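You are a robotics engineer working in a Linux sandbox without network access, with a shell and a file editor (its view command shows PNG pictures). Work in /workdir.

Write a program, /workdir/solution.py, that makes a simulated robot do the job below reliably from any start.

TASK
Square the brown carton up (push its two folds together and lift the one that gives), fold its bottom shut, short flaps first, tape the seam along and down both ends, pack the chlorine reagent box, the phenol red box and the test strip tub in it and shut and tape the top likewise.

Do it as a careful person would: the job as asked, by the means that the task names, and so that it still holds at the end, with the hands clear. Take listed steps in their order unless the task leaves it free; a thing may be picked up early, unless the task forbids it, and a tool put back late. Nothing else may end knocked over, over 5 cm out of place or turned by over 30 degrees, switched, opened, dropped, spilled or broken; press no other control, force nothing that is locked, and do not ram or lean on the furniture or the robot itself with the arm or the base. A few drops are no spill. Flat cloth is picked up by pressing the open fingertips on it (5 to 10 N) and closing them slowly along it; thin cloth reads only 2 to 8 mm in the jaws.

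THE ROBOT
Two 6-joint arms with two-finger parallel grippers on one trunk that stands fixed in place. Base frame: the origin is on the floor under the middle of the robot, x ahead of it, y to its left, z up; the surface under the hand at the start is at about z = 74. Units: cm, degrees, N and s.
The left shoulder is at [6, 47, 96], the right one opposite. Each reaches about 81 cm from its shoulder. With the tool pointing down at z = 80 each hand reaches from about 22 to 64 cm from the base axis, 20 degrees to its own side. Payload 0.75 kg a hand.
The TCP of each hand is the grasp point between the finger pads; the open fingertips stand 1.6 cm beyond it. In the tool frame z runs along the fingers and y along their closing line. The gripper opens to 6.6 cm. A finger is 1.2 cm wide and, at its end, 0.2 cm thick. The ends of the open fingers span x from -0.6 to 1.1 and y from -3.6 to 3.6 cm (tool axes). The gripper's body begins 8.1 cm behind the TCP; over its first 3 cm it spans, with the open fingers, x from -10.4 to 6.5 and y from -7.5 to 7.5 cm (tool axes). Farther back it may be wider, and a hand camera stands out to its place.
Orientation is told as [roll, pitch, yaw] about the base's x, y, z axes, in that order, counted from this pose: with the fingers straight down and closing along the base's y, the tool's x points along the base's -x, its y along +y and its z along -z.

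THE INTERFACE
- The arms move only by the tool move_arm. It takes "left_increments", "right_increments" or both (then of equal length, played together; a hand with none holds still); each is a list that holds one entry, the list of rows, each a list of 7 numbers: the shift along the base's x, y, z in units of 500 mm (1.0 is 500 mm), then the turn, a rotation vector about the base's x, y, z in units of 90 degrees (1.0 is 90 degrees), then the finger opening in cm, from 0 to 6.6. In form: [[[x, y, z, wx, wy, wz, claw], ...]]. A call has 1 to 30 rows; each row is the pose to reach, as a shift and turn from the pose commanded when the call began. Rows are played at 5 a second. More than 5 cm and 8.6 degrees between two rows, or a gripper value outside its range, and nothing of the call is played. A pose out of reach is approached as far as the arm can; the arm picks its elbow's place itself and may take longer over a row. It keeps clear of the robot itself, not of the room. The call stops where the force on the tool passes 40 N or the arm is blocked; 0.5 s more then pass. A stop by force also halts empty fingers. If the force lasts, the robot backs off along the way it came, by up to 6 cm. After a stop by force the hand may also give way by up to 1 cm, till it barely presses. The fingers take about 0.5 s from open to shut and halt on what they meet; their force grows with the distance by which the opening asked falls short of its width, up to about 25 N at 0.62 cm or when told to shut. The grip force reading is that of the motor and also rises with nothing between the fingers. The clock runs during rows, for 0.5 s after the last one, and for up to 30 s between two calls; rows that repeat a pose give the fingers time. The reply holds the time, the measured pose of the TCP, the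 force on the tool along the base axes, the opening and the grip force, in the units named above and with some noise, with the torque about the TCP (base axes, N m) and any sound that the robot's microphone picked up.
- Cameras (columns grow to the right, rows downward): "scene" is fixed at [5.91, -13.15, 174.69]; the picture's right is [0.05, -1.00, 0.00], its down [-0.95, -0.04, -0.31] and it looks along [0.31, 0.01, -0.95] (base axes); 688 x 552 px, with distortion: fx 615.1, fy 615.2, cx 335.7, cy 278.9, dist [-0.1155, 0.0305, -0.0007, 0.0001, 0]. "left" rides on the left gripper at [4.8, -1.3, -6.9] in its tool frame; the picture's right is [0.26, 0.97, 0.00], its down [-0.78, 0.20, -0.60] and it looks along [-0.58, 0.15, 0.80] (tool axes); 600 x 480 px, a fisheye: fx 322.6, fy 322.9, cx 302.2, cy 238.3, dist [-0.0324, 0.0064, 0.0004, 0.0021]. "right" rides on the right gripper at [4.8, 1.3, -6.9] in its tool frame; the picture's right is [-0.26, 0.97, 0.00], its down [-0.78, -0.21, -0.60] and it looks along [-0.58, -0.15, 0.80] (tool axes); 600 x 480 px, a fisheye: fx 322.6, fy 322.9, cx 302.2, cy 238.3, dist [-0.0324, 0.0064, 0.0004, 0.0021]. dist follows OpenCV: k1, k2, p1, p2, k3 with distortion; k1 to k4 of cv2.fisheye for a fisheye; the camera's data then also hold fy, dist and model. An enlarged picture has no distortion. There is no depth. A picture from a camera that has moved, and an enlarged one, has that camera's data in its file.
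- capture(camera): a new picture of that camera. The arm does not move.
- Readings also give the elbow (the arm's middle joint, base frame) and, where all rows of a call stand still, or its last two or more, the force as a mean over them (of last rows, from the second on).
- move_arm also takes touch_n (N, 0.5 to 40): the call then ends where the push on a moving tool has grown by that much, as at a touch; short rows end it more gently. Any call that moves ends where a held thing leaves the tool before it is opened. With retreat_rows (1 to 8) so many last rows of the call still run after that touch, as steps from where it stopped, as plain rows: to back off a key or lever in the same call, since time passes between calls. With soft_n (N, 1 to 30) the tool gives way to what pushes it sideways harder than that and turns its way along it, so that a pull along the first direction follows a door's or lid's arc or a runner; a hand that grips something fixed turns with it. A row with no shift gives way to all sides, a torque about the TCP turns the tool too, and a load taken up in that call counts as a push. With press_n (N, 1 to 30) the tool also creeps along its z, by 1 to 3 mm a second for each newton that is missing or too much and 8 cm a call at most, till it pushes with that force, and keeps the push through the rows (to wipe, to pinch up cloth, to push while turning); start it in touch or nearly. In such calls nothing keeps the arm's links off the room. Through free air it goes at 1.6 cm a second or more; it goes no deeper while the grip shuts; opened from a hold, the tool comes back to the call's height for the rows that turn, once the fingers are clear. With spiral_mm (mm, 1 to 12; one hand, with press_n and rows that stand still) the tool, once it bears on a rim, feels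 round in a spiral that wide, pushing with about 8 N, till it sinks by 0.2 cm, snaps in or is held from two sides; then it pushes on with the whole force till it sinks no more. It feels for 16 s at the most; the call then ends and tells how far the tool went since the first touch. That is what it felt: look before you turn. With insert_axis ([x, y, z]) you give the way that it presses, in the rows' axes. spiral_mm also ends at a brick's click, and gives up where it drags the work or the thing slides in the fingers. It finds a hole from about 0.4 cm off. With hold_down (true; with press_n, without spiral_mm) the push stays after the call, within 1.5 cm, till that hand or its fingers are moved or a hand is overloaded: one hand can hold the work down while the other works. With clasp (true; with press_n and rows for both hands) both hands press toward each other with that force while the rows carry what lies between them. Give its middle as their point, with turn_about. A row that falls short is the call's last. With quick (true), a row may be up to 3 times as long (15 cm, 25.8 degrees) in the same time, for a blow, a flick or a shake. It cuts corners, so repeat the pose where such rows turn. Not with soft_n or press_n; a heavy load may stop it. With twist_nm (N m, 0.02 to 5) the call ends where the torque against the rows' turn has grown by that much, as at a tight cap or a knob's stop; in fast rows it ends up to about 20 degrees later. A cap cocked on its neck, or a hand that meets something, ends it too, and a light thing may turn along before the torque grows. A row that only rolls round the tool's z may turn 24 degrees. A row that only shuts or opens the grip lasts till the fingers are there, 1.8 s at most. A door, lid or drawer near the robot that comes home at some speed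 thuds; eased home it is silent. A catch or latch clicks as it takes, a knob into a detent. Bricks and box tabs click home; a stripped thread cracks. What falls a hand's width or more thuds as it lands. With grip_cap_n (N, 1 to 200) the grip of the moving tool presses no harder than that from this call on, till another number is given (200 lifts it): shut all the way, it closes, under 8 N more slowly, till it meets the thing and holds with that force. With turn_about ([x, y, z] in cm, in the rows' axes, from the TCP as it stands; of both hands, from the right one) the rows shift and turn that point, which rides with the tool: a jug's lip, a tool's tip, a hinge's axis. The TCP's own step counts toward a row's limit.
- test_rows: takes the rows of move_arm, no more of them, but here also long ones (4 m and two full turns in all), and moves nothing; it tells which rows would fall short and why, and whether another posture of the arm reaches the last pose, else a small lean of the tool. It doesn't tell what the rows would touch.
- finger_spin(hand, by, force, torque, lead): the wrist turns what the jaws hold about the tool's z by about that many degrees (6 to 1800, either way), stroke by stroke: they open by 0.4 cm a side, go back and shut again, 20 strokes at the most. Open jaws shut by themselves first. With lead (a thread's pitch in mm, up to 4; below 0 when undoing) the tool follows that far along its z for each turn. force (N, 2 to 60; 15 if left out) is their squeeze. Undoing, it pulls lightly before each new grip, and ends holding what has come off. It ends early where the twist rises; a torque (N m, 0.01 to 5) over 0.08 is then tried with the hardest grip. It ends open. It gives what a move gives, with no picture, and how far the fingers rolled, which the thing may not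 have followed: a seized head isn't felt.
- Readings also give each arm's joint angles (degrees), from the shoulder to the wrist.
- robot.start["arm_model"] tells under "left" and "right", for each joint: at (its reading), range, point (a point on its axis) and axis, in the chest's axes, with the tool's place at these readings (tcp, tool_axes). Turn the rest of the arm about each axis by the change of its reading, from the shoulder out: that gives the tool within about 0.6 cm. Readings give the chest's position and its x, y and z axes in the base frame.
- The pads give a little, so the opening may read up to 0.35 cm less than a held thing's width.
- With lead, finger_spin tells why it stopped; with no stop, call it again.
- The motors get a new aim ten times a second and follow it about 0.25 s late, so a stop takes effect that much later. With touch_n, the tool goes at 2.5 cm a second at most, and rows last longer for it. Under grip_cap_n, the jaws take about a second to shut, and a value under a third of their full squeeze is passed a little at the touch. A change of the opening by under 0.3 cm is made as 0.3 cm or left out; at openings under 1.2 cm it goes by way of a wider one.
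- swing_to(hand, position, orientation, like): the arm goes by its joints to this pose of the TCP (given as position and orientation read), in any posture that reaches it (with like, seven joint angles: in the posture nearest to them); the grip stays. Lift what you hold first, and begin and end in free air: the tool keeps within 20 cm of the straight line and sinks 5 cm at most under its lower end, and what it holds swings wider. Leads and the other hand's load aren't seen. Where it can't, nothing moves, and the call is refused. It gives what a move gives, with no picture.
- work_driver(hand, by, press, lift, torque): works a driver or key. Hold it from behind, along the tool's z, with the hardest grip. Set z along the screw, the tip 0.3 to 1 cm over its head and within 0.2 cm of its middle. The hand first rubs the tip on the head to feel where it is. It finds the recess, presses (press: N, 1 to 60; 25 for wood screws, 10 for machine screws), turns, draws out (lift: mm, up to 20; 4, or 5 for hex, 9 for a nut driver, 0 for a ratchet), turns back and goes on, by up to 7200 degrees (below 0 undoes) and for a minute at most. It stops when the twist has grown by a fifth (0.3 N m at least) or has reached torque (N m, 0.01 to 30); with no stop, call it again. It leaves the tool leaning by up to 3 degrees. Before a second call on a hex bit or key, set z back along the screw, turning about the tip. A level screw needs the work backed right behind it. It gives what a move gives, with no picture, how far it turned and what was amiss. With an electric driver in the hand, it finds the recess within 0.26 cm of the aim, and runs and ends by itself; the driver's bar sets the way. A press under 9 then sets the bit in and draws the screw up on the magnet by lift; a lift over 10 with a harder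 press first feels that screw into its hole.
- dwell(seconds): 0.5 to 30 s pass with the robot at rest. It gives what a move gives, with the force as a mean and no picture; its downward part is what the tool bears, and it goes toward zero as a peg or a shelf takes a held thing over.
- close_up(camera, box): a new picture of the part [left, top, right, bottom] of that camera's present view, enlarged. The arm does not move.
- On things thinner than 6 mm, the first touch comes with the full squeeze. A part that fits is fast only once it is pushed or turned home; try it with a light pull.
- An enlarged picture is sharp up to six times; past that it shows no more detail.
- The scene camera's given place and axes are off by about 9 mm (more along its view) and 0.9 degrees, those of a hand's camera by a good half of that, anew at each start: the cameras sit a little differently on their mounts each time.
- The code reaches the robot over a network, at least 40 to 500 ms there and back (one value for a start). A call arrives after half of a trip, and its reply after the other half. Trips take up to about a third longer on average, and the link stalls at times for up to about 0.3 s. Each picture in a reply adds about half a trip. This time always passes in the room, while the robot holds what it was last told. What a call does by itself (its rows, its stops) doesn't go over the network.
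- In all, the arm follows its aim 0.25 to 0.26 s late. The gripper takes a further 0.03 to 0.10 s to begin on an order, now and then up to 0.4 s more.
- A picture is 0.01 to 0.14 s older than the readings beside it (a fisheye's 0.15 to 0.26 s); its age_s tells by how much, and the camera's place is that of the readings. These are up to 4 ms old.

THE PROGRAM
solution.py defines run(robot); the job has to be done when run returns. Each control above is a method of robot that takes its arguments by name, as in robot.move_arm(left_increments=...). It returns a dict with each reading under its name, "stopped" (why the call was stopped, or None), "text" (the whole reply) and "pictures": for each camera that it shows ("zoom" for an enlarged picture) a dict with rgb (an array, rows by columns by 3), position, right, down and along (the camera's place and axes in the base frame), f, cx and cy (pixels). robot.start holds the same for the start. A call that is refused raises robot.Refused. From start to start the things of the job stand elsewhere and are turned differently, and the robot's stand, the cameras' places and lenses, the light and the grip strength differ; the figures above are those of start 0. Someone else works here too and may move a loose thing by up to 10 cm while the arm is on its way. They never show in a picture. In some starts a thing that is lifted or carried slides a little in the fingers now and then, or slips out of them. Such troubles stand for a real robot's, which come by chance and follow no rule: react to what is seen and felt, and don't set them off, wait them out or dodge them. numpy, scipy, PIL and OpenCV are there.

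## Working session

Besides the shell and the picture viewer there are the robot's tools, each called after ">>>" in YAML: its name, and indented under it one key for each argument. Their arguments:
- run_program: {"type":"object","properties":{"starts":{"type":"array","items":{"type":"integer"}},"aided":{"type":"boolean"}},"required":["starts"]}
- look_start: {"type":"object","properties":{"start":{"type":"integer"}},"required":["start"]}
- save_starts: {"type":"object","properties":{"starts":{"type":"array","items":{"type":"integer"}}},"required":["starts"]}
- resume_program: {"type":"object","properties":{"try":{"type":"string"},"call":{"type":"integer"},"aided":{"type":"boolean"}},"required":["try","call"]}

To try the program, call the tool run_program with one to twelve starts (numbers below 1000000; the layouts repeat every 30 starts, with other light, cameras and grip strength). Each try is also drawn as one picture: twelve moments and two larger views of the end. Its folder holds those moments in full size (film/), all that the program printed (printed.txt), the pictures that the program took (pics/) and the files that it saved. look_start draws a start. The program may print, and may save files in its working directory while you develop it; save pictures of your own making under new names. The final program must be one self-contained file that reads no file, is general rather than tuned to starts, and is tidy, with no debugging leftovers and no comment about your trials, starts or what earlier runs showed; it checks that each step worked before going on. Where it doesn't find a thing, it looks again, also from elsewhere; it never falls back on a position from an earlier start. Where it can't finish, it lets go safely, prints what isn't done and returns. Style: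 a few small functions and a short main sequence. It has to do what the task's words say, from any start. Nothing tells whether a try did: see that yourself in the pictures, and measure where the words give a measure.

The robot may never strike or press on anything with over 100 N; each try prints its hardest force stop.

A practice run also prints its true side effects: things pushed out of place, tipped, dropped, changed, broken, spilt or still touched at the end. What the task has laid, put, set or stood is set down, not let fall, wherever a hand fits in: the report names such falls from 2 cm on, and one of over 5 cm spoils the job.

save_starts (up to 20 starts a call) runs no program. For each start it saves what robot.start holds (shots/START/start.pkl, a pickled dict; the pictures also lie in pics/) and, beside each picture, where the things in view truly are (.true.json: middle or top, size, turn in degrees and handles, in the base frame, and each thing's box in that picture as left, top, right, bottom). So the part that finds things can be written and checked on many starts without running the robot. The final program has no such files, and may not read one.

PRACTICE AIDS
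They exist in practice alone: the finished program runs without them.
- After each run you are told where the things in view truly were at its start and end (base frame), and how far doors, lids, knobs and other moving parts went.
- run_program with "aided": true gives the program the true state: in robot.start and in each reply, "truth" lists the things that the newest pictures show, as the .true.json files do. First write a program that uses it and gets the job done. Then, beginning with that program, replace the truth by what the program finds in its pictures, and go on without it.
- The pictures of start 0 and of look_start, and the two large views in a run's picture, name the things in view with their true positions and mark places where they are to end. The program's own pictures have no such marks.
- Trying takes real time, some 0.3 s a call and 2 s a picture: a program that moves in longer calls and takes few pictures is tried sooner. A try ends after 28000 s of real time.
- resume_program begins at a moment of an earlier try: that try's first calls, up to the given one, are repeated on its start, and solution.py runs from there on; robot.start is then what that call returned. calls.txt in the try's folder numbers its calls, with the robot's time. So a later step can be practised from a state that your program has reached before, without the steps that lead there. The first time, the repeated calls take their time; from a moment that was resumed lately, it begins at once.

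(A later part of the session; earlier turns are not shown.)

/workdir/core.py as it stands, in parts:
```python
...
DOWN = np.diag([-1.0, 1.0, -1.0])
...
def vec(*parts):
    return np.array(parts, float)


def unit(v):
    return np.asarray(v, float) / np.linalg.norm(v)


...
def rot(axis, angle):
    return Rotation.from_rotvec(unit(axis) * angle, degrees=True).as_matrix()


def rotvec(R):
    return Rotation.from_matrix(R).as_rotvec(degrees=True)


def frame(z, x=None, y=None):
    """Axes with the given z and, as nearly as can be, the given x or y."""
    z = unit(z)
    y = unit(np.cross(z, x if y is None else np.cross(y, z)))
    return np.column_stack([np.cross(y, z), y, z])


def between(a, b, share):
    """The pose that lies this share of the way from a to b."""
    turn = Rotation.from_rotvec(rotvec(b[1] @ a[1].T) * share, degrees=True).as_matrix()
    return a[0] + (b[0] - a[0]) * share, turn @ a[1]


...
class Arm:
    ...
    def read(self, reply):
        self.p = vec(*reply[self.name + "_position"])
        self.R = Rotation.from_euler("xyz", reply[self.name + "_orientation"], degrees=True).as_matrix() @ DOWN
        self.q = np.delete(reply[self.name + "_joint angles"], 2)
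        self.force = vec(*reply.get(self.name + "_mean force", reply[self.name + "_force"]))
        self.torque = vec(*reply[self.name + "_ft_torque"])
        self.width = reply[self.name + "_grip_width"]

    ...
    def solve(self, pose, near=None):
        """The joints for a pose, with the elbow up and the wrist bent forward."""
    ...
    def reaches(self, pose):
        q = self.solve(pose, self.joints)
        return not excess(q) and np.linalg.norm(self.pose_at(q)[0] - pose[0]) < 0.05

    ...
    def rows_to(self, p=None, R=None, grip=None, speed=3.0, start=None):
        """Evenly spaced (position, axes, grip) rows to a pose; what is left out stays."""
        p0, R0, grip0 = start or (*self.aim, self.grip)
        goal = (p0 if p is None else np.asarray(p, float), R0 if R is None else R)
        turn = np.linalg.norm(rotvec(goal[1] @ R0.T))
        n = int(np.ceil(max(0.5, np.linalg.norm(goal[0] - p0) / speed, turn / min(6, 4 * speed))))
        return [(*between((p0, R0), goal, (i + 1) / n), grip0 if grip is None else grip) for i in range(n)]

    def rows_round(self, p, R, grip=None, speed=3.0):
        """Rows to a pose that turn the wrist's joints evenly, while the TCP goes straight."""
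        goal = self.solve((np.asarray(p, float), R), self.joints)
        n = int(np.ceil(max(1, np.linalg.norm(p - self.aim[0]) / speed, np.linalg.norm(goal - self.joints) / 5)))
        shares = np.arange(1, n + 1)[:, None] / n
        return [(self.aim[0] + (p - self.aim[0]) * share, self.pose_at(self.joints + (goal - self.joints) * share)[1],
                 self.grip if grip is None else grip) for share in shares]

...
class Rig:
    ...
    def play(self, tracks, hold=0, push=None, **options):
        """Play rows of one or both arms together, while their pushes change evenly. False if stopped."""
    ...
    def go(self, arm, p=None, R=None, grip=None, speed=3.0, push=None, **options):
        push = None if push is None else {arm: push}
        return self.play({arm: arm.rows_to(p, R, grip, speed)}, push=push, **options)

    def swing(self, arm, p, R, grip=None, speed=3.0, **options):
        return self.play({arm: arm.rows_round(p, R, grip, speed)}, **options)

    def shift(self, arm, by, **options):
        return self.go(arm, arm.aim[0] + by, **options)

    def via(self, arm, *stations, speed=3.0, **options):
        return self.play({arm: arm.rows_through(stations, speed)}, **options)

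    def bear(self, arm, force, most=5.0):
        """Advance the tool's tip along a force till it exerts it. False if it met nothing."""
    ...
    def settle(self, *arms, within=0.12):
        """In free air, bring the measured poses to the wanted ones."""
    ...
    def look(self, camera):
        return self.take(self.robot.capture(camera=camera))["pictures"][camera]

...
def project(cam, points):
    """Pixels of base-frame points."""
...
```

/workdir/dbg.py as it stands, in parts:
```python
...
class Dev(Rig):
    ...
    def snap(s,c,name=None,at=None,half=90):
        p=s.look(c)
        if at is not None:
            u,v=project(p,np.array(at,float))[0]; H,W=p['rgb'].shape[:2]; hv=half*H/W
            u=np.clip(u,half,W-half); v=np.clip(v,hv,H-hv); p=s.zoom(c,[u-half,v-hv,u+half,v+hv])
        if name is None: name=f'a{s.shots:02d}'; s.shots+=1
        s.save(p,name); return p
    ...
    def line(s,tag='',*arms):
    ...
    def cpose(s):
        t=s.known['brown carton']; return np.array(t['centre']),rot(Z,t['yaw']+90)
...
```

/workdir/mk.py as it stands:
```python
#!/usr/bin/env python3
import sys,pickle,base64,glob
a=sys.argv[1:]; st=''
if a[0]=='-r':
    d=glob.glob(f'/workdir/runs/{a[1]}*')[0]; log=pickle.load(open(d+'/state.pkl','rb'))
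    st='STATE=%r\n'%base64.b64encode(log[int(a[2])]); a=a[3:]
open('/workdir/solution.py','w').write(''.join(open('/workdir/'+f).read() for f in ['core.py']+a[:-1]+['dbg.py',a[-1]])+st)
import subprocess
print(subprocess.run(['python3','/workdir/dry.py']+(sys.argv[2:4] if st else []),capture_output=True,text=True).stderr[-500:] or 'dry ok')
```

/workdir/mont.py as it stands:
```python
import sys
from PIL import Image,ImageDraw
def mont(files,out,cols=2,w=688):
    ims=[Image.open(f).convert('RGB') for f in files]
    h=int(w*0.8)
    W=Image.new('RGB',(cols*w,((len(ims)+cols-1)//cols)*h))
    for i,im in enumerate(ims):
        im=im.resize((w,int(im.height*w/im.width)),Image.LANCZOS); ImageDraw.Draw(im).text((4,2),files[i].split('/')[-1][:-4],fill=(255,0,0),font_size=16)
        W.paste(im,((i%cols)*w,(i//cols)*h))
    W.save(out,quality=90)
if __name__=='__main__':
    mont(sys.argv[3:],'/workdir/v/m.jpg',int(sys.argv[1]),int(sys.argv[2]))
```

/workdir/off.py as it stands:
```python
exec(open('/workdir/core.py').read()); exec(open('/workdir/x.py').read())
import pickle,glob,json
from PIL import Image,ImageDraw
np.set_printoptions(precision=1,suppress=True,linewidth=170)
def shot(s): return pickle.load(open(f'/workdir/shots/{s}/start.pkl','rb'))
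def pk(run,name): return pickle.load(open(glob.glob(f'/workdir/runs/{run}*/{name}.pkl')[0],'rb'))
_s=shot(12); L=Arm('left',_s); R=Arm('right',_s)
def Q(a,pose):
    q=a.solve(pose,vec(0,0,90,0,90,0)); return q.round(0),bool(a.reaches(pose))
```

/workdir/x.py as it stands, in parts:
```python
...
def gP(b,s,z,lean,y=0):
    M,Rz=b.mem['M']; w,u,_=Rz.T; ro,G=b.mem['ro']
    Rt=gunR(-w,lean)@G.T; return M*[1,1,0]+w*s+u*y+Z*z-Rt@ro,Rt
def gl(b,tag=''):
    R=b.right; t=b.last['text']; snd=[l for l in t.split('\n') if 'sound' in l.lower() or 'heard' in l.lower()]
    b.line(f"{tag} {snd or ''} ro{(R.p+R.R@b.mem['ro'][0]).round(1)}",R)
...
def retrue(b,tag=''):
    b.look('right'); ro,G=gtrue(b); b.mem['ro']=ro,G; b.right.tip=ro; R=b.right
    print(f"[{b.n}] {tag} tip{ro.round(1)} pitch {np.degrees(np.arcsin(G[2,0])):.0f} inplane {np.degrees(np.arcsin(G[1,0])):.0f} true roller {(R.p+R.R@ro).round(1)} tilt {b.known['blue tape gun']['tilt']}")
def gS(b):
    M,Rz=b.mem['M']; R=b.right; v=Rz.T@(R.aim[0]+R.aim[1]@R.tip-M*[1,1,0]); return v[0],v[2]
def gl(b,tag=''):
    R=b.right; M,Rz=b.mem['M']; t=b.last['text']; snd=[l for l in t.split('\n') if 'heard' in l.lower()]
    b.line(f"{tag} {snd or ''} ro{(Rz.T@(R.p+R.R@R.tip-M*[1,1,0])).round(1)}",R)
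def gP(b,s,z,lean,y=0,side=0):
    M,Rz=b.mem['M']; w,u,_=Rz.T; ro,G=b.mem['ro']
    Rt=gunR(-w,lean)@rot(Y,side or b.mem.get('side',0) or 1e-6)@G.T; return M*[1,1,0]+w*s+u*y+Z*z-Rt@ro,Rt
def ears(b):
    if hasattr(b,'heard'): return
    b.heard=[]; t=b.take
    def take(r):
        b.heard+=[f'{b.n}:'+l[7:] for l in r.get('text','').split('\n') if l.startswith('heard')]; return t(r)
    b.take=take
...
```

View /workdir/runs/062_start12/film.png

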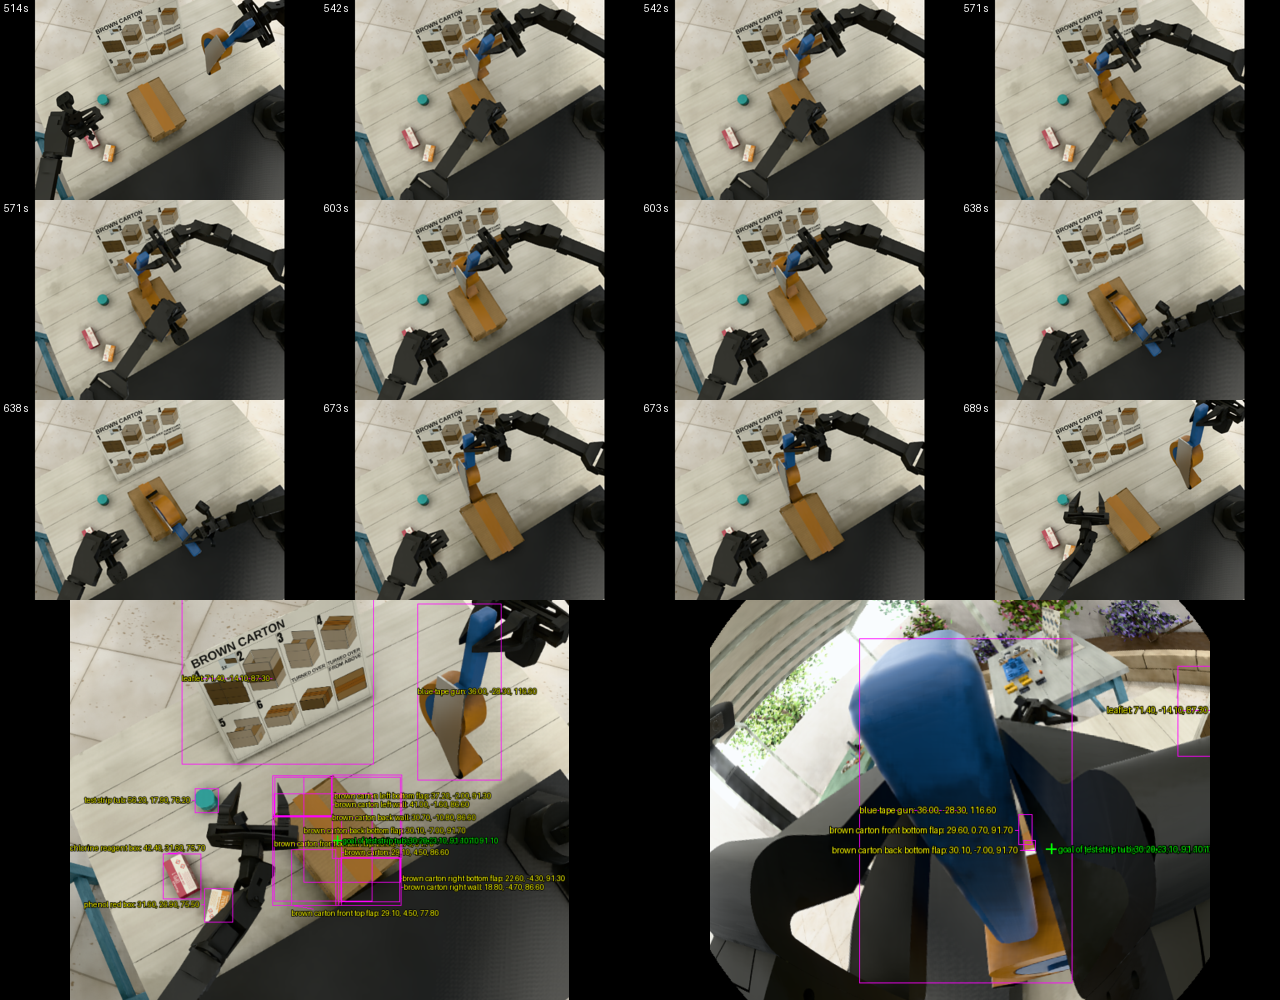

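```bash
cd /workdir && cat >> x.py <<'EOF'
def gG(b,s,z,le,y=0,speed=1.0,**k):
    """move the roller straight"""
    R=b.right; p1,R1=gP(b,s,z,le,y); a=(R.aim[0]+R.aim[1]@R.tip,R.aim[1]); c=(p1+R1@R.tip,R1)
    n=int(np.ceil(max(0.5,np.linalg.norm(c[0]-a[0])/speed,np.linalg.norm(rotvec(R1@a[1].T))/min(5,4*speed))))
    rows=[between(a,c,(i+1)/n) for i in range(n)]; push=k.pop('push',None)
    return b.play({R:[(p-Q@R.tip,Q,R.grip) for p,Q in rows]},push=None if push is None else {R:push},**k)
def lookfar(b):
    L=b.left; M,Rz=b.mem['M']; w,u,_=Rz.T
    b.go(L,push=0*Z); b.via(L,(L.aim[0]+Z*4,),(L.aim[0]+Z*8+u*20,))
    b.swing(L,vec(51,13,93),frame(vec(-0.2,-1,-0.5),x=X+Z*0.5),hold=1); b.snap('left',at=[47.9,-1,89],half=70)
EOF
cat > e43.py <<'EOF'
def main(b,L,R):
    M,Rz=b.mem['M']; w,u,_=Rz.T; b.mem['side']=4; ears(b); M[1]=-1.8
    gG(b,4.9,95.5,-5,push=0*Z); gG(b,14.5,95.5,12); retrue(b)
    for f in (4,6,8):
        gG(b,14,86.5,8); b.settle(R); retrue(b); gG(b,14,86.5,8); b.settle(R); b.bear(R,-w*2); s=gS(b)[0]; gl(b,'touch')
        b.play({R:R.rows_to()*4,L:L.rows_to()*4},push={R:-w*f,L:w*(f-3)-Z*18},hold=1); retrue(b)
        gG(b,s,86.5,8,hold=2); gl(b,'on'); retrue(b); b.line('',L)
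        gG(b,s,91,8,speed=0.4,hold=1); gl(b,f'wall f{f}'); retrue(b)
        b.play({R:R.rows_to()*4,L:L.rows_to()*4},push={R:0*w,L:-Z*18},hold=1); gG(b,14.5,91,8)
    gG(b,14.5,97,15); gG(b,5,100,15,-25,speed=2); gl(b); lookfar(b)
EOF
./mk.py -r 061 361 x.py e43.py
```

```text
dry ok
```

>>> resume_program:
  try: "061_start12"
  call: 361
  aided: true

```text
start 12: the program ran to its end; ended at 689 s after 63 calls; force stops 0; side effects: test gun is still touched; picture: runs/063_start12/film.png
truly, at the start (base frame, cm): brown carton middle [36.0, -4.1, 74.2], turned -78.0 degrees; chlorine reagent box middle [42.6, 20.5, 75.7], turned -34.0 degrees; brown carton inside top [31.6, -5.0, 81.8], turned -78.0 degrees; phenol red box middle [31.6, 26.9, 75.5], turned 141.0 degrees; test strip tub middle [55.7, 16.3, 76.2], turned -112.0 degrees; brown carton left bottom flap middle [26.9, -2.5, 74.8], turned to 0.0 degrees (shut 90.0, open 0.0); brown carton left top flap middle [43.5, 1.1, 74.8], turned to 0.0 degrees (shut 90.0, open 0.0); brown carton front bottom flap middle [27.3, -6.0, 74.2], turned to 0.0 degrees (shut 90.0, open 0.0); brown carton left wall middle [35.2, -0.7, 74.8], turned to 2.0 degrees (shut 90.0, open 0.0); brown carton back bottom flap middle [30.5, -20.6, 75.1], turned to 0.0 degrees (shut 90.0, open 0.0); brown carton back wall middle [39.2, -18.7, 75.1], turned to 178.0 degrees (shut 90.0, open 0.0); brown carton front top flap middle [44.7, -2.2, 74.2], turned to 0.0 degrees (shut 90.0, open 0.0); brown carton back top flap middle [47.9, -16.8, 75.1], turned to 0.0 degrees (shut 90.0, open 0.0)
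truly, at the end (base frame, cm): brown carton middle [36.7, 6.1, 86.6], turned -179.0 degrees; chlorine reagent box middle [42.4, 31.6, 75.7], turned 0.0 degrees; brown carton inside top [36.8, -1.6, 91.1], turned -179.0 degrees; phenol red box middle [31.6, 26.9, 75.5], turned 141.0 degrees; test strip tub middle [56.2, 17.9, 76.2], turned -106.0 degrees; blue tape gun middle [40.5, -27.5, 113.4], turned 67.0 degrees; brown carton left bottom flap middle [44.0, -1.4, 91.3], turned to 90.5 degrees (shut 90.0, open 0.0); brown carton left wall middle [47.8, -1.5, 86.6], turned to 88.2 degrees (shut 90.0, open 0.0); brown carton front bottom flap middle [36.8, 2.2, 91.7], turned to 90.2 degrees (shut 90.0, open 0.0); brown carton left top flap middle [47.8, -1.5, 78.2], turned to 0.1 degrees (shut 90.0, open 0.0); brown carton front top flap middle [36.7, 6.1, 77.8], turned to -1.2 degrees (shut 90.0, open 0.0); brown carton back bottom flap middle [36.4, -5.5, 91.7], turned to 90.4 degrees (shut 90.0, open 0.0); brown carton right bottom flap middle [29.2, -1.8, 91.3], turned to 90.6 degrees (shut 90.0, open 0.0); brown carton back wall middle [36.5, -9.3, 86.6], turned to 91.8 degrees (shut 90.0, open 0.0); brown carton right wall middle [25.4, -1.8, 86.6], turned to 88.2 degrees (shut 90.0, open 0.0); brown carton back top flap middle [36.5, -9.2, 77.8], turned to 1.3 degrees (shut 90.0, open 0.0)
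truly, parts that move: brown carton left bottom flap turns from 90 (shut) to 0 (open) degrees: 0 at the start, 0 to 90.5 on the way, 90.5 at the end; brown carton left top flap turns from 90 (shut) to 0 (open) degrees: 0 at the start, 0 to 0.1 on the way, 0.1 at the end; brown carton front bottom flap turns from 90 (shut) to 0 (open) degrees: 0 at the start, 0 to 90.4 on the way, 90.2 at the end; brown carton left wall turns from 90 (shut) to 0 (open) degrees: 2 at the start, 2 to 88.2 on the way, 88.2 at the end; brown carton back bottom flap turns from 90 (shut) to 0 (open) degrees: 0 at the start, 0 to 90.4 on the way, 90.4 at the end; brown carton back wall turns from 90 (shut) to 0 (open) degrees: 178 at the start, 91.8 to 178 on the way, 91.8 at the end; brown carton front top flap turns from 90 (shut) to 0 (open) degrees: 0 at the start, -3.7 to 0 on the way, -1.2 at the end; brown carton back top flap turns from 90 (shut) to 0 (open) degrees: 0 at the start, 0 to 1.3 on the way, 1.3 at the end
[364]  tip[-23.4  -2.3   3.6] pitch 9 inplane 3 true roller [52.  -1.8 95.6] tilt 92
[366]  tip[-23.3  -2.6   3.9] pitch 10 inplane 2 true roller [49.9 -1.5 86.6] tilt 92
[371] touch ['363:snap'] ro[12.8 -0.3 86. ] F[17.  8. -5.] w2.17
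[373]  tip[-23.3  -2.1   3.8] pitch 10 inplane 3 true roller [49.5 -1.9 86. ] tilt 92
[374] on  ro[12.6 -0.2 86.3] F[-6. -4. -6.] w2.19
[375]  tip[-23.3  -1.7   4.1] pitch 10 inplane 4 true roller [49.6 -1.6 86.2] tilt 92
[375] L[28.3 -1.5 93.6] e[-0.26 0.02 -0.01] F[1 -5 23] C[36.7, 5.9, 86.6] y-179 t90 W=88 bb=90 fb=90 ft=-4 lb=90 rb=91
[376] wall f4  ro[12.6  0.  90.5] F[ 7.  3. -9.] w2.19
[377]  tip[-23.4  -1.6   3.7] pitch 9 inplane 4 true roller [49.4 -2.  90.5] tilt 91
[384]  tip[-23.4  -2.    4. ] pitch 10 inplane 3 true roller [50.3 -1.4 86.8] tilt 93
[389] touch  ro[13. -0. 86.] F[17.  8. -6.] w2.17
[391]  tip[-23.4  -1.4   4. ] pitch 10 inplane 5 true roller [49.4 -1.5 86. ] tilt 93
[392] on  ro[12.3  0.4 86.5] F[-6. -6. -5.] w2.22
[393]  tip[-23.4  -1.    3.9] pitch 10 inplane 6 true roller [49.3 -1.4 86.5] tilt 92
[393] L[28.3 -1.5 93.6] e[-0.25 0.03 -0.01] F[-6 7 19] C[36.7, 5.9, 86.6] y-179 t90 W=88 bb=90 fb=90 ft=-4 lb=90 rb=91
[394] wall f6  ro[12.2  0.4 90.6] F[  8.   2. -10.] w2.24
[395]  tip[-23.6  -0.3   3.7] pitch 9 inplane 7 true roller [49.5 -1.6 90.5] tilt 93
[402]  tip[-23.5  -2.    4.2] pitch 11 inplane 3 true roller [49.4 -1.4 86.6] tilt 94
[408] touch  ro[13.  -0.1 86.1] F[16.  7. -5.] w2.17
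[410]  tip[-23.6  -0.5   3.6] pitch 9 inplane 7 true roller [49.3 -1.9 86.1] tilt 91
[411] on  ro[11.1  0.4 86.2] F[-3. -3. -3.] w2.36
[412]  tip[-23.7   1.2   3.1] pitch 8 inplane 11 true roller [49.3 -1.7 86.1] tilt 91
[412] L[28.3 -1.5 93.6] e[-0.22 0.02 -0.04] F[-2 -6 24] C[36.7, 5.8, 86.6] y-179 t90 W=88 bb=90 fb=90 ft=-4 lb=90 rb=91
[413] wall f8 ['413:rip, rip'] ro[11.4  0.5 90.9] F[15.  5. -7.] w2.43
[414]  tip[-23.9   2.9   3.1] pitch 8 inplane 15 true roller [49.6 -1.2 90.6] tilt 92
[418]  ['418:snap'] ro[  4.9 -24.9 100. ] F[11.  1. -2.] w2.17
```

View /workdir/runs/063_start12/a00.png

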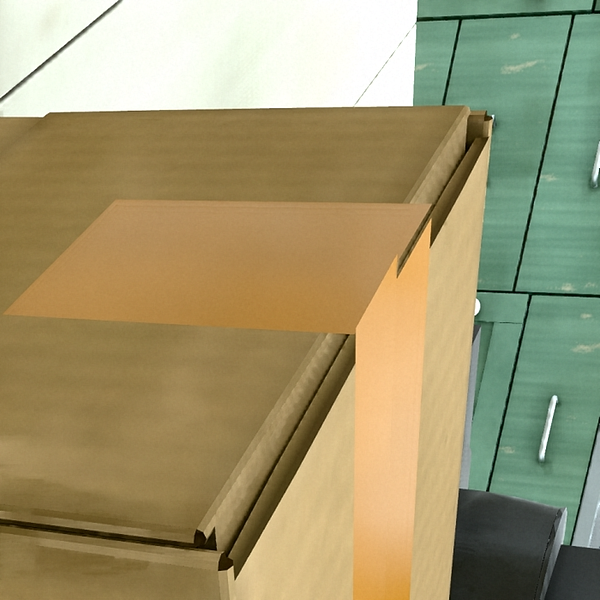

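```bash
cd /workdir && cat dev.py | head -70; python3 - <<'EOF'
import json,glob
for f in sorted(glob.glob('/workdir/shots/3/pics/*')): print(f)
t=json.load(open(glob.glob('/workdir/shots/3/pics/*right*.true.json')[0])); print({k:v for k,v in t.items() if k!='things'}); 
for x in t['things'][:4]: print(x)
print(open(glob.glob('/workdir/shots/3/pics/*right.json')[0]).read())
EOF
```

```text
exec(open('/workdir/kin.py').read()); exec(open('/workdir/lib.py').read())
import glob
from PIL import ImageDraw
def shot(s): return pickle.load(open(f'/workdir/shots/{s}/start.pkl','rb'))
def pk(run,name): return pickle.load(open(glob.glob(f'/workdir/runs/{run}*/{name}.pkl')[0],'rb'))
def draw(c,lines,scale=1,col=(255,0,0),im=None):
    if im is None:
        im=Image.fromarray(c['rgb']); im=im.resize((im.width*scale,im.height*scale),Image.LANCZOS)
    d=ImageDraw.Draw(im)
    for a,b_ in lines:
        P=np.linspace(a,b_,20); ok=(P-c['position'])@c['along']>0.5
        uv=(project(c,P[ok])+0.5)*scale-0.5
        if len(uv)>1: d.line([tuple(x) for x in uv],fill=col)
    return im
def rectify(c,O,ex,ey,xr,yr,s=30):
    xs=np.arange(xr[0],xr[1],1/s); ys=np.arange(yr[1],yr[0],-1/s)
    P=np.array(O)+xs[None,:,None]*np.array(ex)+ys[:,None,None]*np.array(ey)
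    uv=project(c,P.reshape(-1,3)).reshape(len(ys),len(xs),2).astype('f4')
    im=Image.fromarray(cv2.remap(c['rgb'],uv[...,0],uv[...,1],cv2.INTER_CUBIC)); d=ImageDraw.Draw(im)
    for x in range(int(xr[0]),int(xr[1])+1):
        for y in range(int(yr[0]),int(yr[1])+1):
            a,b_=(x-xr[0])*s,(yr[1]-y)*s; k=2 if x%5==0 and y%5==0 else 0.6
            d.ellipse([a-k,b_-k,a+k,b_+k],fill=(255,0,0))
            if k==2: d.text((a+3,b_),f'{x},{y}',fill=(255,0,0))
    return im
def truths(s):
    return json.load(open(glob.glob(f'/workdir/shots/{s}/pics/*scene*.true.json')[0]))
def tr(s,name):
    return [t for t in truths(s)['things'] if t['name']==name][0]
def grid(ims,cols,out='/workdir/v/m.jpg'):
    w=max(i.width for i in ims); h=max(i.height for i in ims)
    W=Image.new('RGB',(w*cols,h*((len(ims)+cols-1)//cols)))
    for i,im in enumerate(ims): W.paste(im,(i%cols*w,i//cols*h))
    W.save(out,quality=88)
/workdir/shots/3/pics/000_left.json
/workdir/shots/3/pics/000_left.png
/workdir/shots/3/pics/000_left.true.json
/workdir/shots/3/pics/000_right.json
/workdir/shots/3/pics/000_right.png
/workdir/shots/3/pics/000_right.true.json
/workdir/shots/3/pics/000_scene.json
/workdir/shots/3/pics/000_scene.png
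/workdir/shots/3/pics/000_scene.true.json
{'time_s': 0.0}
{'name': 'brown carton', 'centre': [38.4, -6.9, 74.2], 'size': [22.0, 10.1, 0.4], 'yaw': -66.0, 'tilt': 0, 'foot_top_z': [74.0, 74.3]}
{'name': 'chlorine reagent box', 'centre': [35.1, 29.0, 75.7], 'size': [9.5, 4.8, 3.4], 'yaw': 155.0, 'tilt': 0, 'foot_top_z': [74.0, 77.4], 'box': [513, -16, 625, 114]}
{'name': 'brown carton inside', 'top': [34.3, -8.7, 81.8], 'size': [20.8, 13.8], 'yaw': -66.0}
{'name': 'phenol red box', 'centre': [52.6, 25.3, 75.5], 'size': [7.5, 4.4, 3.0], 'yaw': -70.0, 'tilt': 0, 'foot_top_z': [74.0, 77.0], 'box': [523, 143, 578, 201]}
{"position": [29.77, -6.31, 107.35], "right": [0.2499, 0.9682, -0.014], "down": [0.7819, -0.1932, 0.5927], "along": [0.5712, -0.159, -0.8053], "f": 322.6, "cx": 302.2, "cy": 238.3, "fy": 322.9, "dist": [-0.0324, 0.0064, 0.0004, 0.0021], "model": "fisheye", "age_s": 0.19}
```

```bash
cd /workdir && cat > an9.py <<'EOF'
exec(open('off.py').read())
import itertools
def corners(t):
    return np.array(t['centre'])+(np.array(list(itertools.product((-.5,.5),repeat=3)))*t['size'])@rot(Z,t['yaw']).T
for s in range(0,14):
    st=shot(s)
    for c in ('scene','left','right'):
        cam=st['pictures'][c]; T=json.load(open(f'shots/{s}/pics/000_{c}.true.json'))['things']
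        T=[t for t in T if 'box' in t and t['name'] in('chlorine reagent box','phenol red box','blue tape gun') or ('box' in t and 'size' in t and 'flap' in t['name'])]
        o=[]
        for t in T[:4]:
            uv=project(cam,corners(t)); bb=np.r_[uv.min(0),uv.max(0)]
            d=np.array(t['box'])-bb; o.append(((d[:2]+d[2:])/2).round(0))
        if o: print(s,c,*o)
EOF
python3 an9.py; ls runs/063_start12/ runs/063_start12/pics | head -20
```

```text
0 scene [ 8. -3.] [10. -1.]
0 left [14.  1.] [14. -2.]
0 right [-14. -25.] [ -7. -18.]
1 scene [14. -0.] [14. -1.] [30. 10.]
1 left [1. 1.] [4. 4.] [20. 36.]
1 right [-6. -6.] [  6. -26.] [-0.  2.]
2 scene [ 2. -3.] [ 9. -6.]
2 left [-7.  1.] [6. 6.]
2 right [10.  9.] [-1.  5.]
3 scene [ 4. -9.] [ 2. -9.]
3 left [8. 9.] [ 6. 11.]
3 right [-22. -17.] [-11. -16.]
4 scene [-11.  -6.] [-6. -6.]
4 left [19. 19.] [28. 16.]
4 right [-12. -19.] [ -0. -23.]
5 scene [4. 1.] [ 4. -1.] [20. 11.]
5 left [-21.  11.] [-16.  12.]
5 right [26.  3.] [ 12. -25.]
6 scene [8. 7.] [9. 8.] [18.  7.]
6 left [-8.  9.] [-11.  19.] [33. 56.]
6 right [-35.  -8.] [-19.  18.] [-24.   3.]
7 scene [-9.  3.] [-10.   2.]
7 left [-2.  7.] [-4. 10.]
7 right [15. 13.] [12. 16.]
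8 scene [3. 7.] [4. 7.]
8 left [11. 13.] [ 4. 12.]
8 right [-1. 20.] [-6. 21.]
9 scene [6. 1.] [ -1. -13.]
9 left [ 2. 18.] [ 0. 27.]
9 right [ 10. -21.] [14.  1.]
10 scene [20. 14.] [ 1. 10.]
10 left [6. 5.] [-2.  8.]
10 right [-18.  -3.] [-16.  -6.]
11 scene [3. 2.] [0. 1.]
11 left [ 9. -3.] [ 2. -2.]
11 right [-12. -31.] [-14. -24.]
12 scene [ 0. -3.] [ 1. -5.]
12 left [-23.   2.] [-16.  -1.]
12 right [ 13. -24.] [12. -2.]
13 scene [3. 2.] [4. 2.]
13 left [ 1. 19.] [-2. 16.]
13 right [-2. -2.]
runs/063_start12/:
a00.pkl
a00.png
calls.txt
film
film.png
pics
printed.txt
solution.py
state.pkl

runs/063_start12/pics:
436_right.json
436_right.png
438_right.json
438_right.png
445_right.json
445_right.png
447_right.json
447_right.png
```

```bash
cd /workdir && python3 mont.py 6 330 $(for s in $(seq 0 29); do echo shots/$s/pics/000_scene.png; done); python3 - <<'EOF'
import json
for x in json.load(open('/workdir/shots/3/pics/000_scene.true.json'))['things']: print(x)
EOF
```

```text
{'name': 'brown carton', 'centre': [38.4, -6.9, 74.2], 'size': [22.0, 10.1, 0.4], 'yaw': -66.0, 'tilt': 0, 'foot_top_z': [74.0, 74.3]}
{'name': 'chlorine reagent box', 'centre': [35.1, 29.0, 75.7], 'size': [9.5, 4.8, 3.4], 'yaw': 155.0, 'tilt': 0, 'foot_top_z': [74.0, 77.4], 'box': [124, 240, 183, 301]}
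{'name': 'brown carton inside', 'top': [34.3, -8.7, 81.8], 'size': [20.8, 13.8], 'yaw': -66.0}
{'name': 'phenol red box', 'centre': [52.6, 25.3, 75.5], 'size': [7.5, 4.4, 3.0], 'yaw': -70.0, 'tilt': 0, 'foot_top_z': [74.0, 77.0], 'box': [176, 169, 221, 203]}
{'name': 'test strip tub', 'centre': [45.9, 14.7, 76.2], 'size': [5.0, 5.0, 4.5], 'yaw': -118.0, 'tilt': 0, 'foot_top_z': [74.0, 78.5], 'box': [229, 209, 259, 243]}
{'name': 'brown carton left wall', 'centre': [36.9, -3.7, 74.8], 'moves': 'turns', 'axis': [-0.92, -0.4, 0.0], 'pivot': [40.0, -10.6, 74.9], 'now': 2.0, 'shut_open': [90.0, 0.0], 'box': [288, 262, 383, 329]}
{'name': 'brown carton left bottom flap', 'centre': [29.2, -7.1, 74.8], 'handles': [[27.4, -10.5, 74.9]], 'moves': 'turns', 'axis': [0.4, -0.91, 0.03], 'pivot': [32.7, -5.6, 74.8], 'now': 0.0, 'shut_open': [90.0, 0.0], 'box': [301, 309, 392, 371]}
{'name': 'brown carton front bottom flap', 'centre': [30.2, -10.5, 74.2], 'handles': [[26.1, -8.4, 74.2]], 'moves': 'turns', 'axis': [-0.4, 0.92, 0.0], 'pivot': [33.7, -8.9, 74.2], 'now': 0.0, 'shut_open': [90.0, 0.0], 'box': [311, 311, 432, 374]}
{'name': 'brown carton left top flap', 'centre': [44.7, -0.3, 74.8], 'handles': [[47.4, 0.9, 74.8]], 'moves': 'turns', 'axis': [-0.4, 0.91, -0.03], 'pivot': [41.2, -1.8, 74.8], 'now': 0.0, 'shut_open': [90.0, 0.0], 'box': [282, 232, 357, 278]}
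{'name': 'brown carton front top flap', 'centre': [46.5, -3.3, 74.2], 'handles': [[49.2, -2.1, 74.2]], 'moves': 'turns', 'axis': [0.4, -0.92, 0.0], 'pivot': [43.0, -4.9, 74.2], 'now': 0.0, 'shut_open': [90.0, 0.0]}
{'name': 'brown carton back wall', 'centre': [44.4, -20.6, 75.1], 'moves': 'turns', 'axis': [-0.92, -0.4, 0.0], 'pivot': [48.8, -30.7, 74.9], 'now': 178.0, 'shut_open': [90.0, 0.0], 'box': [371, 230, 503, 311]}
{'name': 'brown carton back bottom flap', 'centre': [36.3, -24.2, 75.1], 'handles': [[35.0, -28.7, 75.1]], 'moves': 'turns', 'axis': [0.4, -0.92, 0.0], 'pivot': [39.7, -22.7, 75.1], 'now': 0.0, 'shut_open': [90.0, 0.0], 'box': [385, 283, 505, 352]}
{'name': 'brown carton back top flap', 'centre': [52.5, -17.0, 75.1], 'handles': [[55.2, -15.9, 75.1]], 'moves': 'turns', 'axis': [-0.4, 0.92, 0.0], 'pivot': [49.0, -18.6, 75.1], 'now': 0.0, 'shut_open': [90.0, 0.0], 'box': [419, 195, 484, 240]}
```

View /workdir/v/m.jpg

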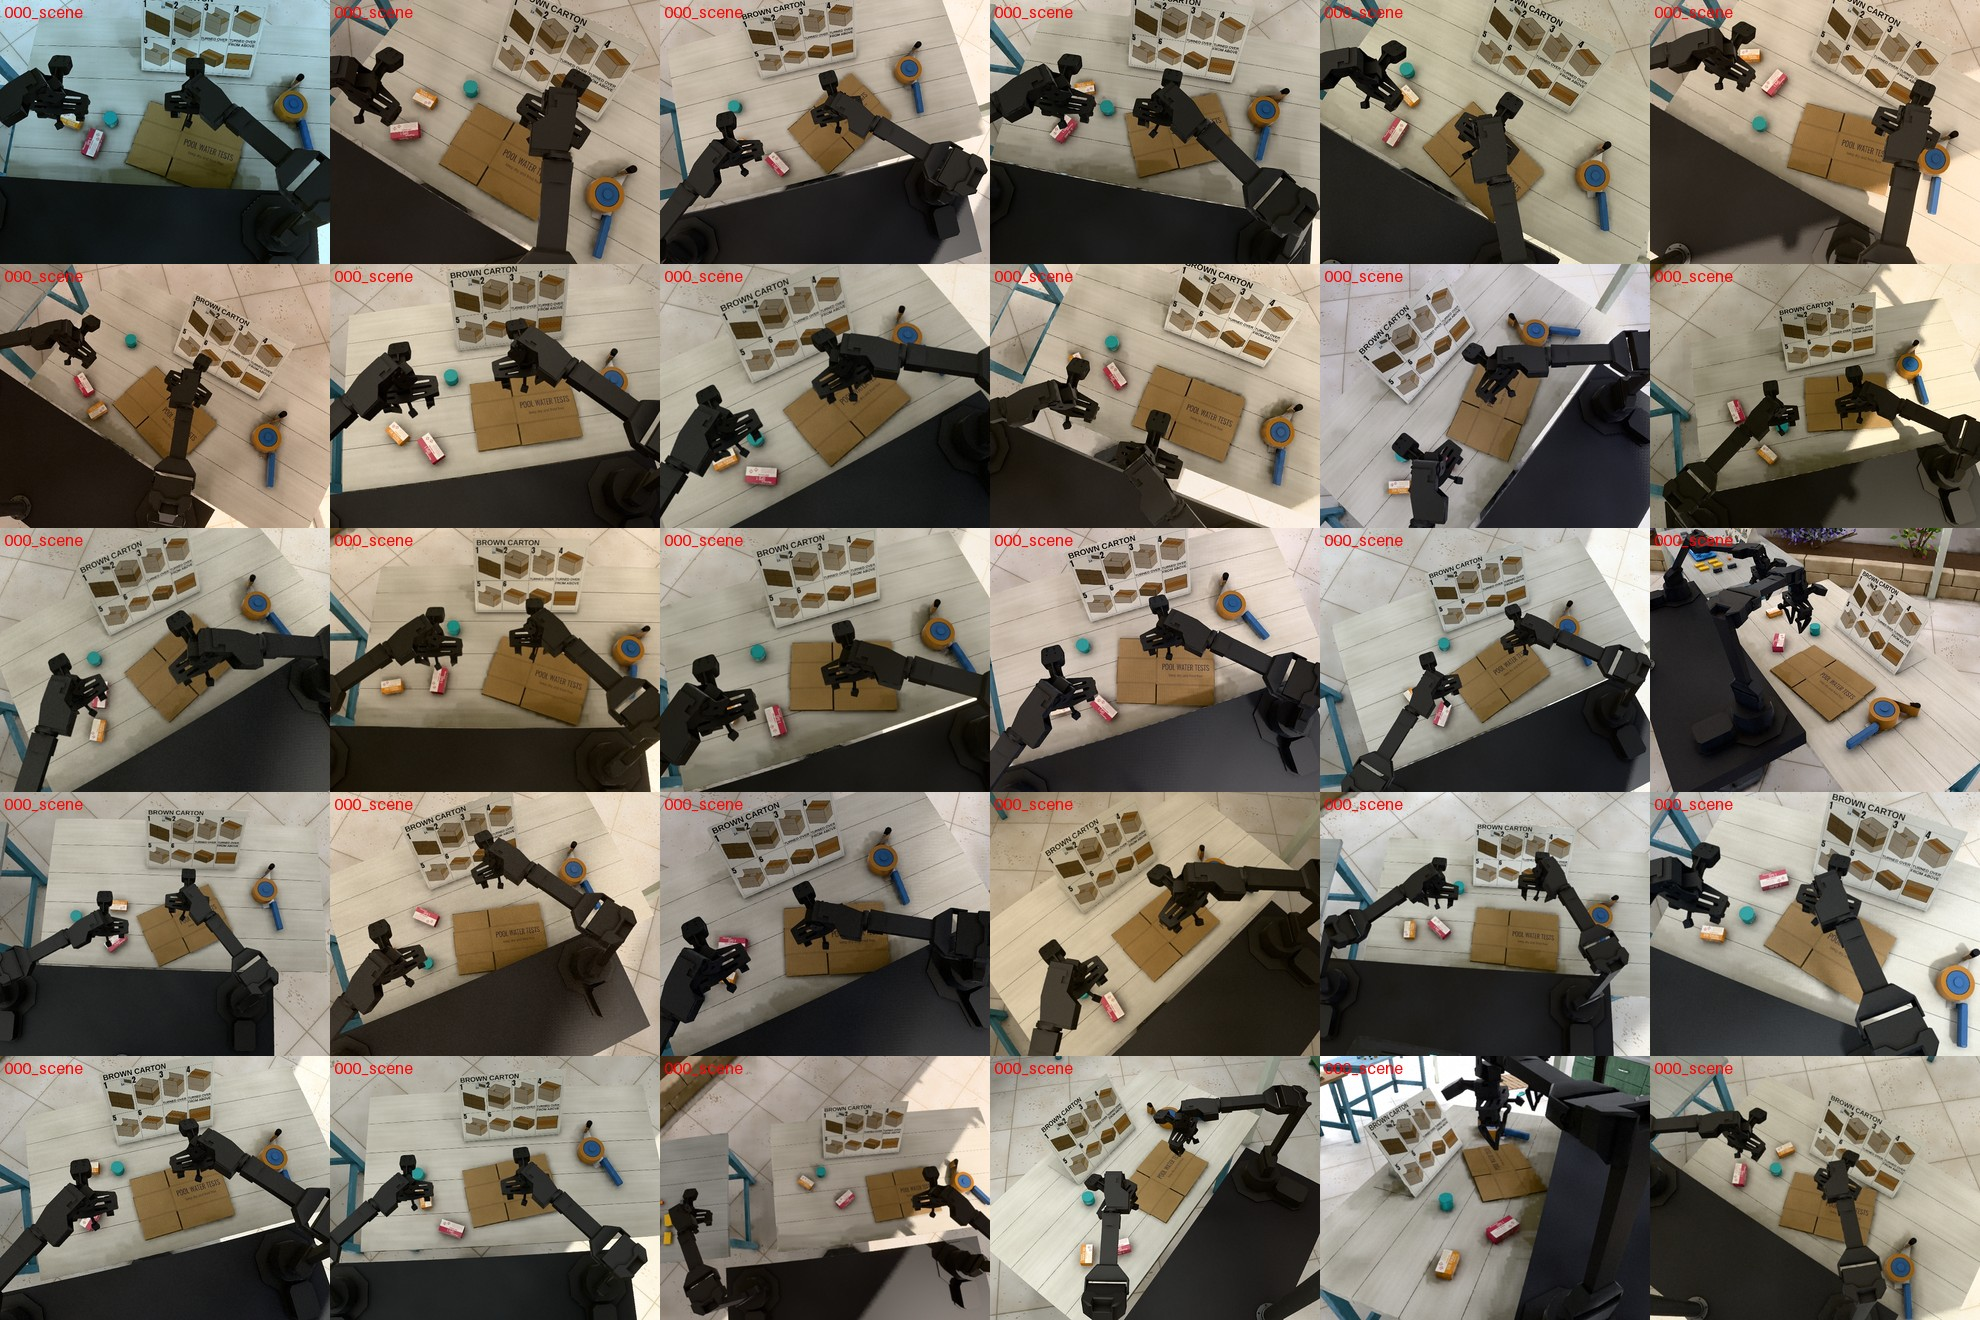

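```bash
cd /workdir && cat >> x.py <<'EOF'
def lookpose(a,T,z,roll,dist):
    """tool pointing along z, its camera looking at T"""
    Q=frame(z,x=-X if z[2]<-0.5 else Z)@rot(Z,roll); d=Q@unit([-0.25,0.08*a.side,1])
    return T-d*dist-Q@[4.8,-1.3*a.side,-6.9],Q
def pathok(a,p,Q):
    q=a.joints
    for pp,QQ,_ in a.rows_round(p,Q):
        n=a.solve((pp,QQ))
        if not a.reaches((pp,QQ)) or np.abs(n-q).max()>14 or n[4]<12: return False
        q=n
    return True
EOF
cat > e44.py <<'EOF'
def main(b,L,R):
    rng=np.random.default_rng(1); b.look('scene'); C,Rz=b.cpose(); F=C-Rz[:,1]*7.5
    park={L:vec(30,42,108),R:vec(28,-50,108)}
    for a in b.arms: b.swing(a,park[a],DOWN)
    b.snap('scene','s')
    for a in b.arms:
        k=0
        for t in range(3000):
            z=unit(vec(rng.uniform(-0.5,1.2),-a.side*rng.uniform(-0.5,1.8),-1))
            p,Q=lookpose(a,F+rng.normal(0,3,3)*[1,1,0],z,rng.uniform(-150,150),rng.uniform(24,42))
            if p[2]<86 or p[0]>48 or p[0]<20 or not pathok(a,p,Q): continue
            b.swing(a,p,Q,hold=2,speed=4); b.snap(a.name,f'{a.name}{k:02d}'); k+=1
            if k==14: break
        for p in (park[a],park[a]-Z*8):
            if pathok(a,p,DOWN): b.swing(a,p,DOWN); break
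        else: print('no park'); b.shift(a,Y*a.side*20)
EOF
./mk.py x.py e44.py
```

```text
dry ok
```

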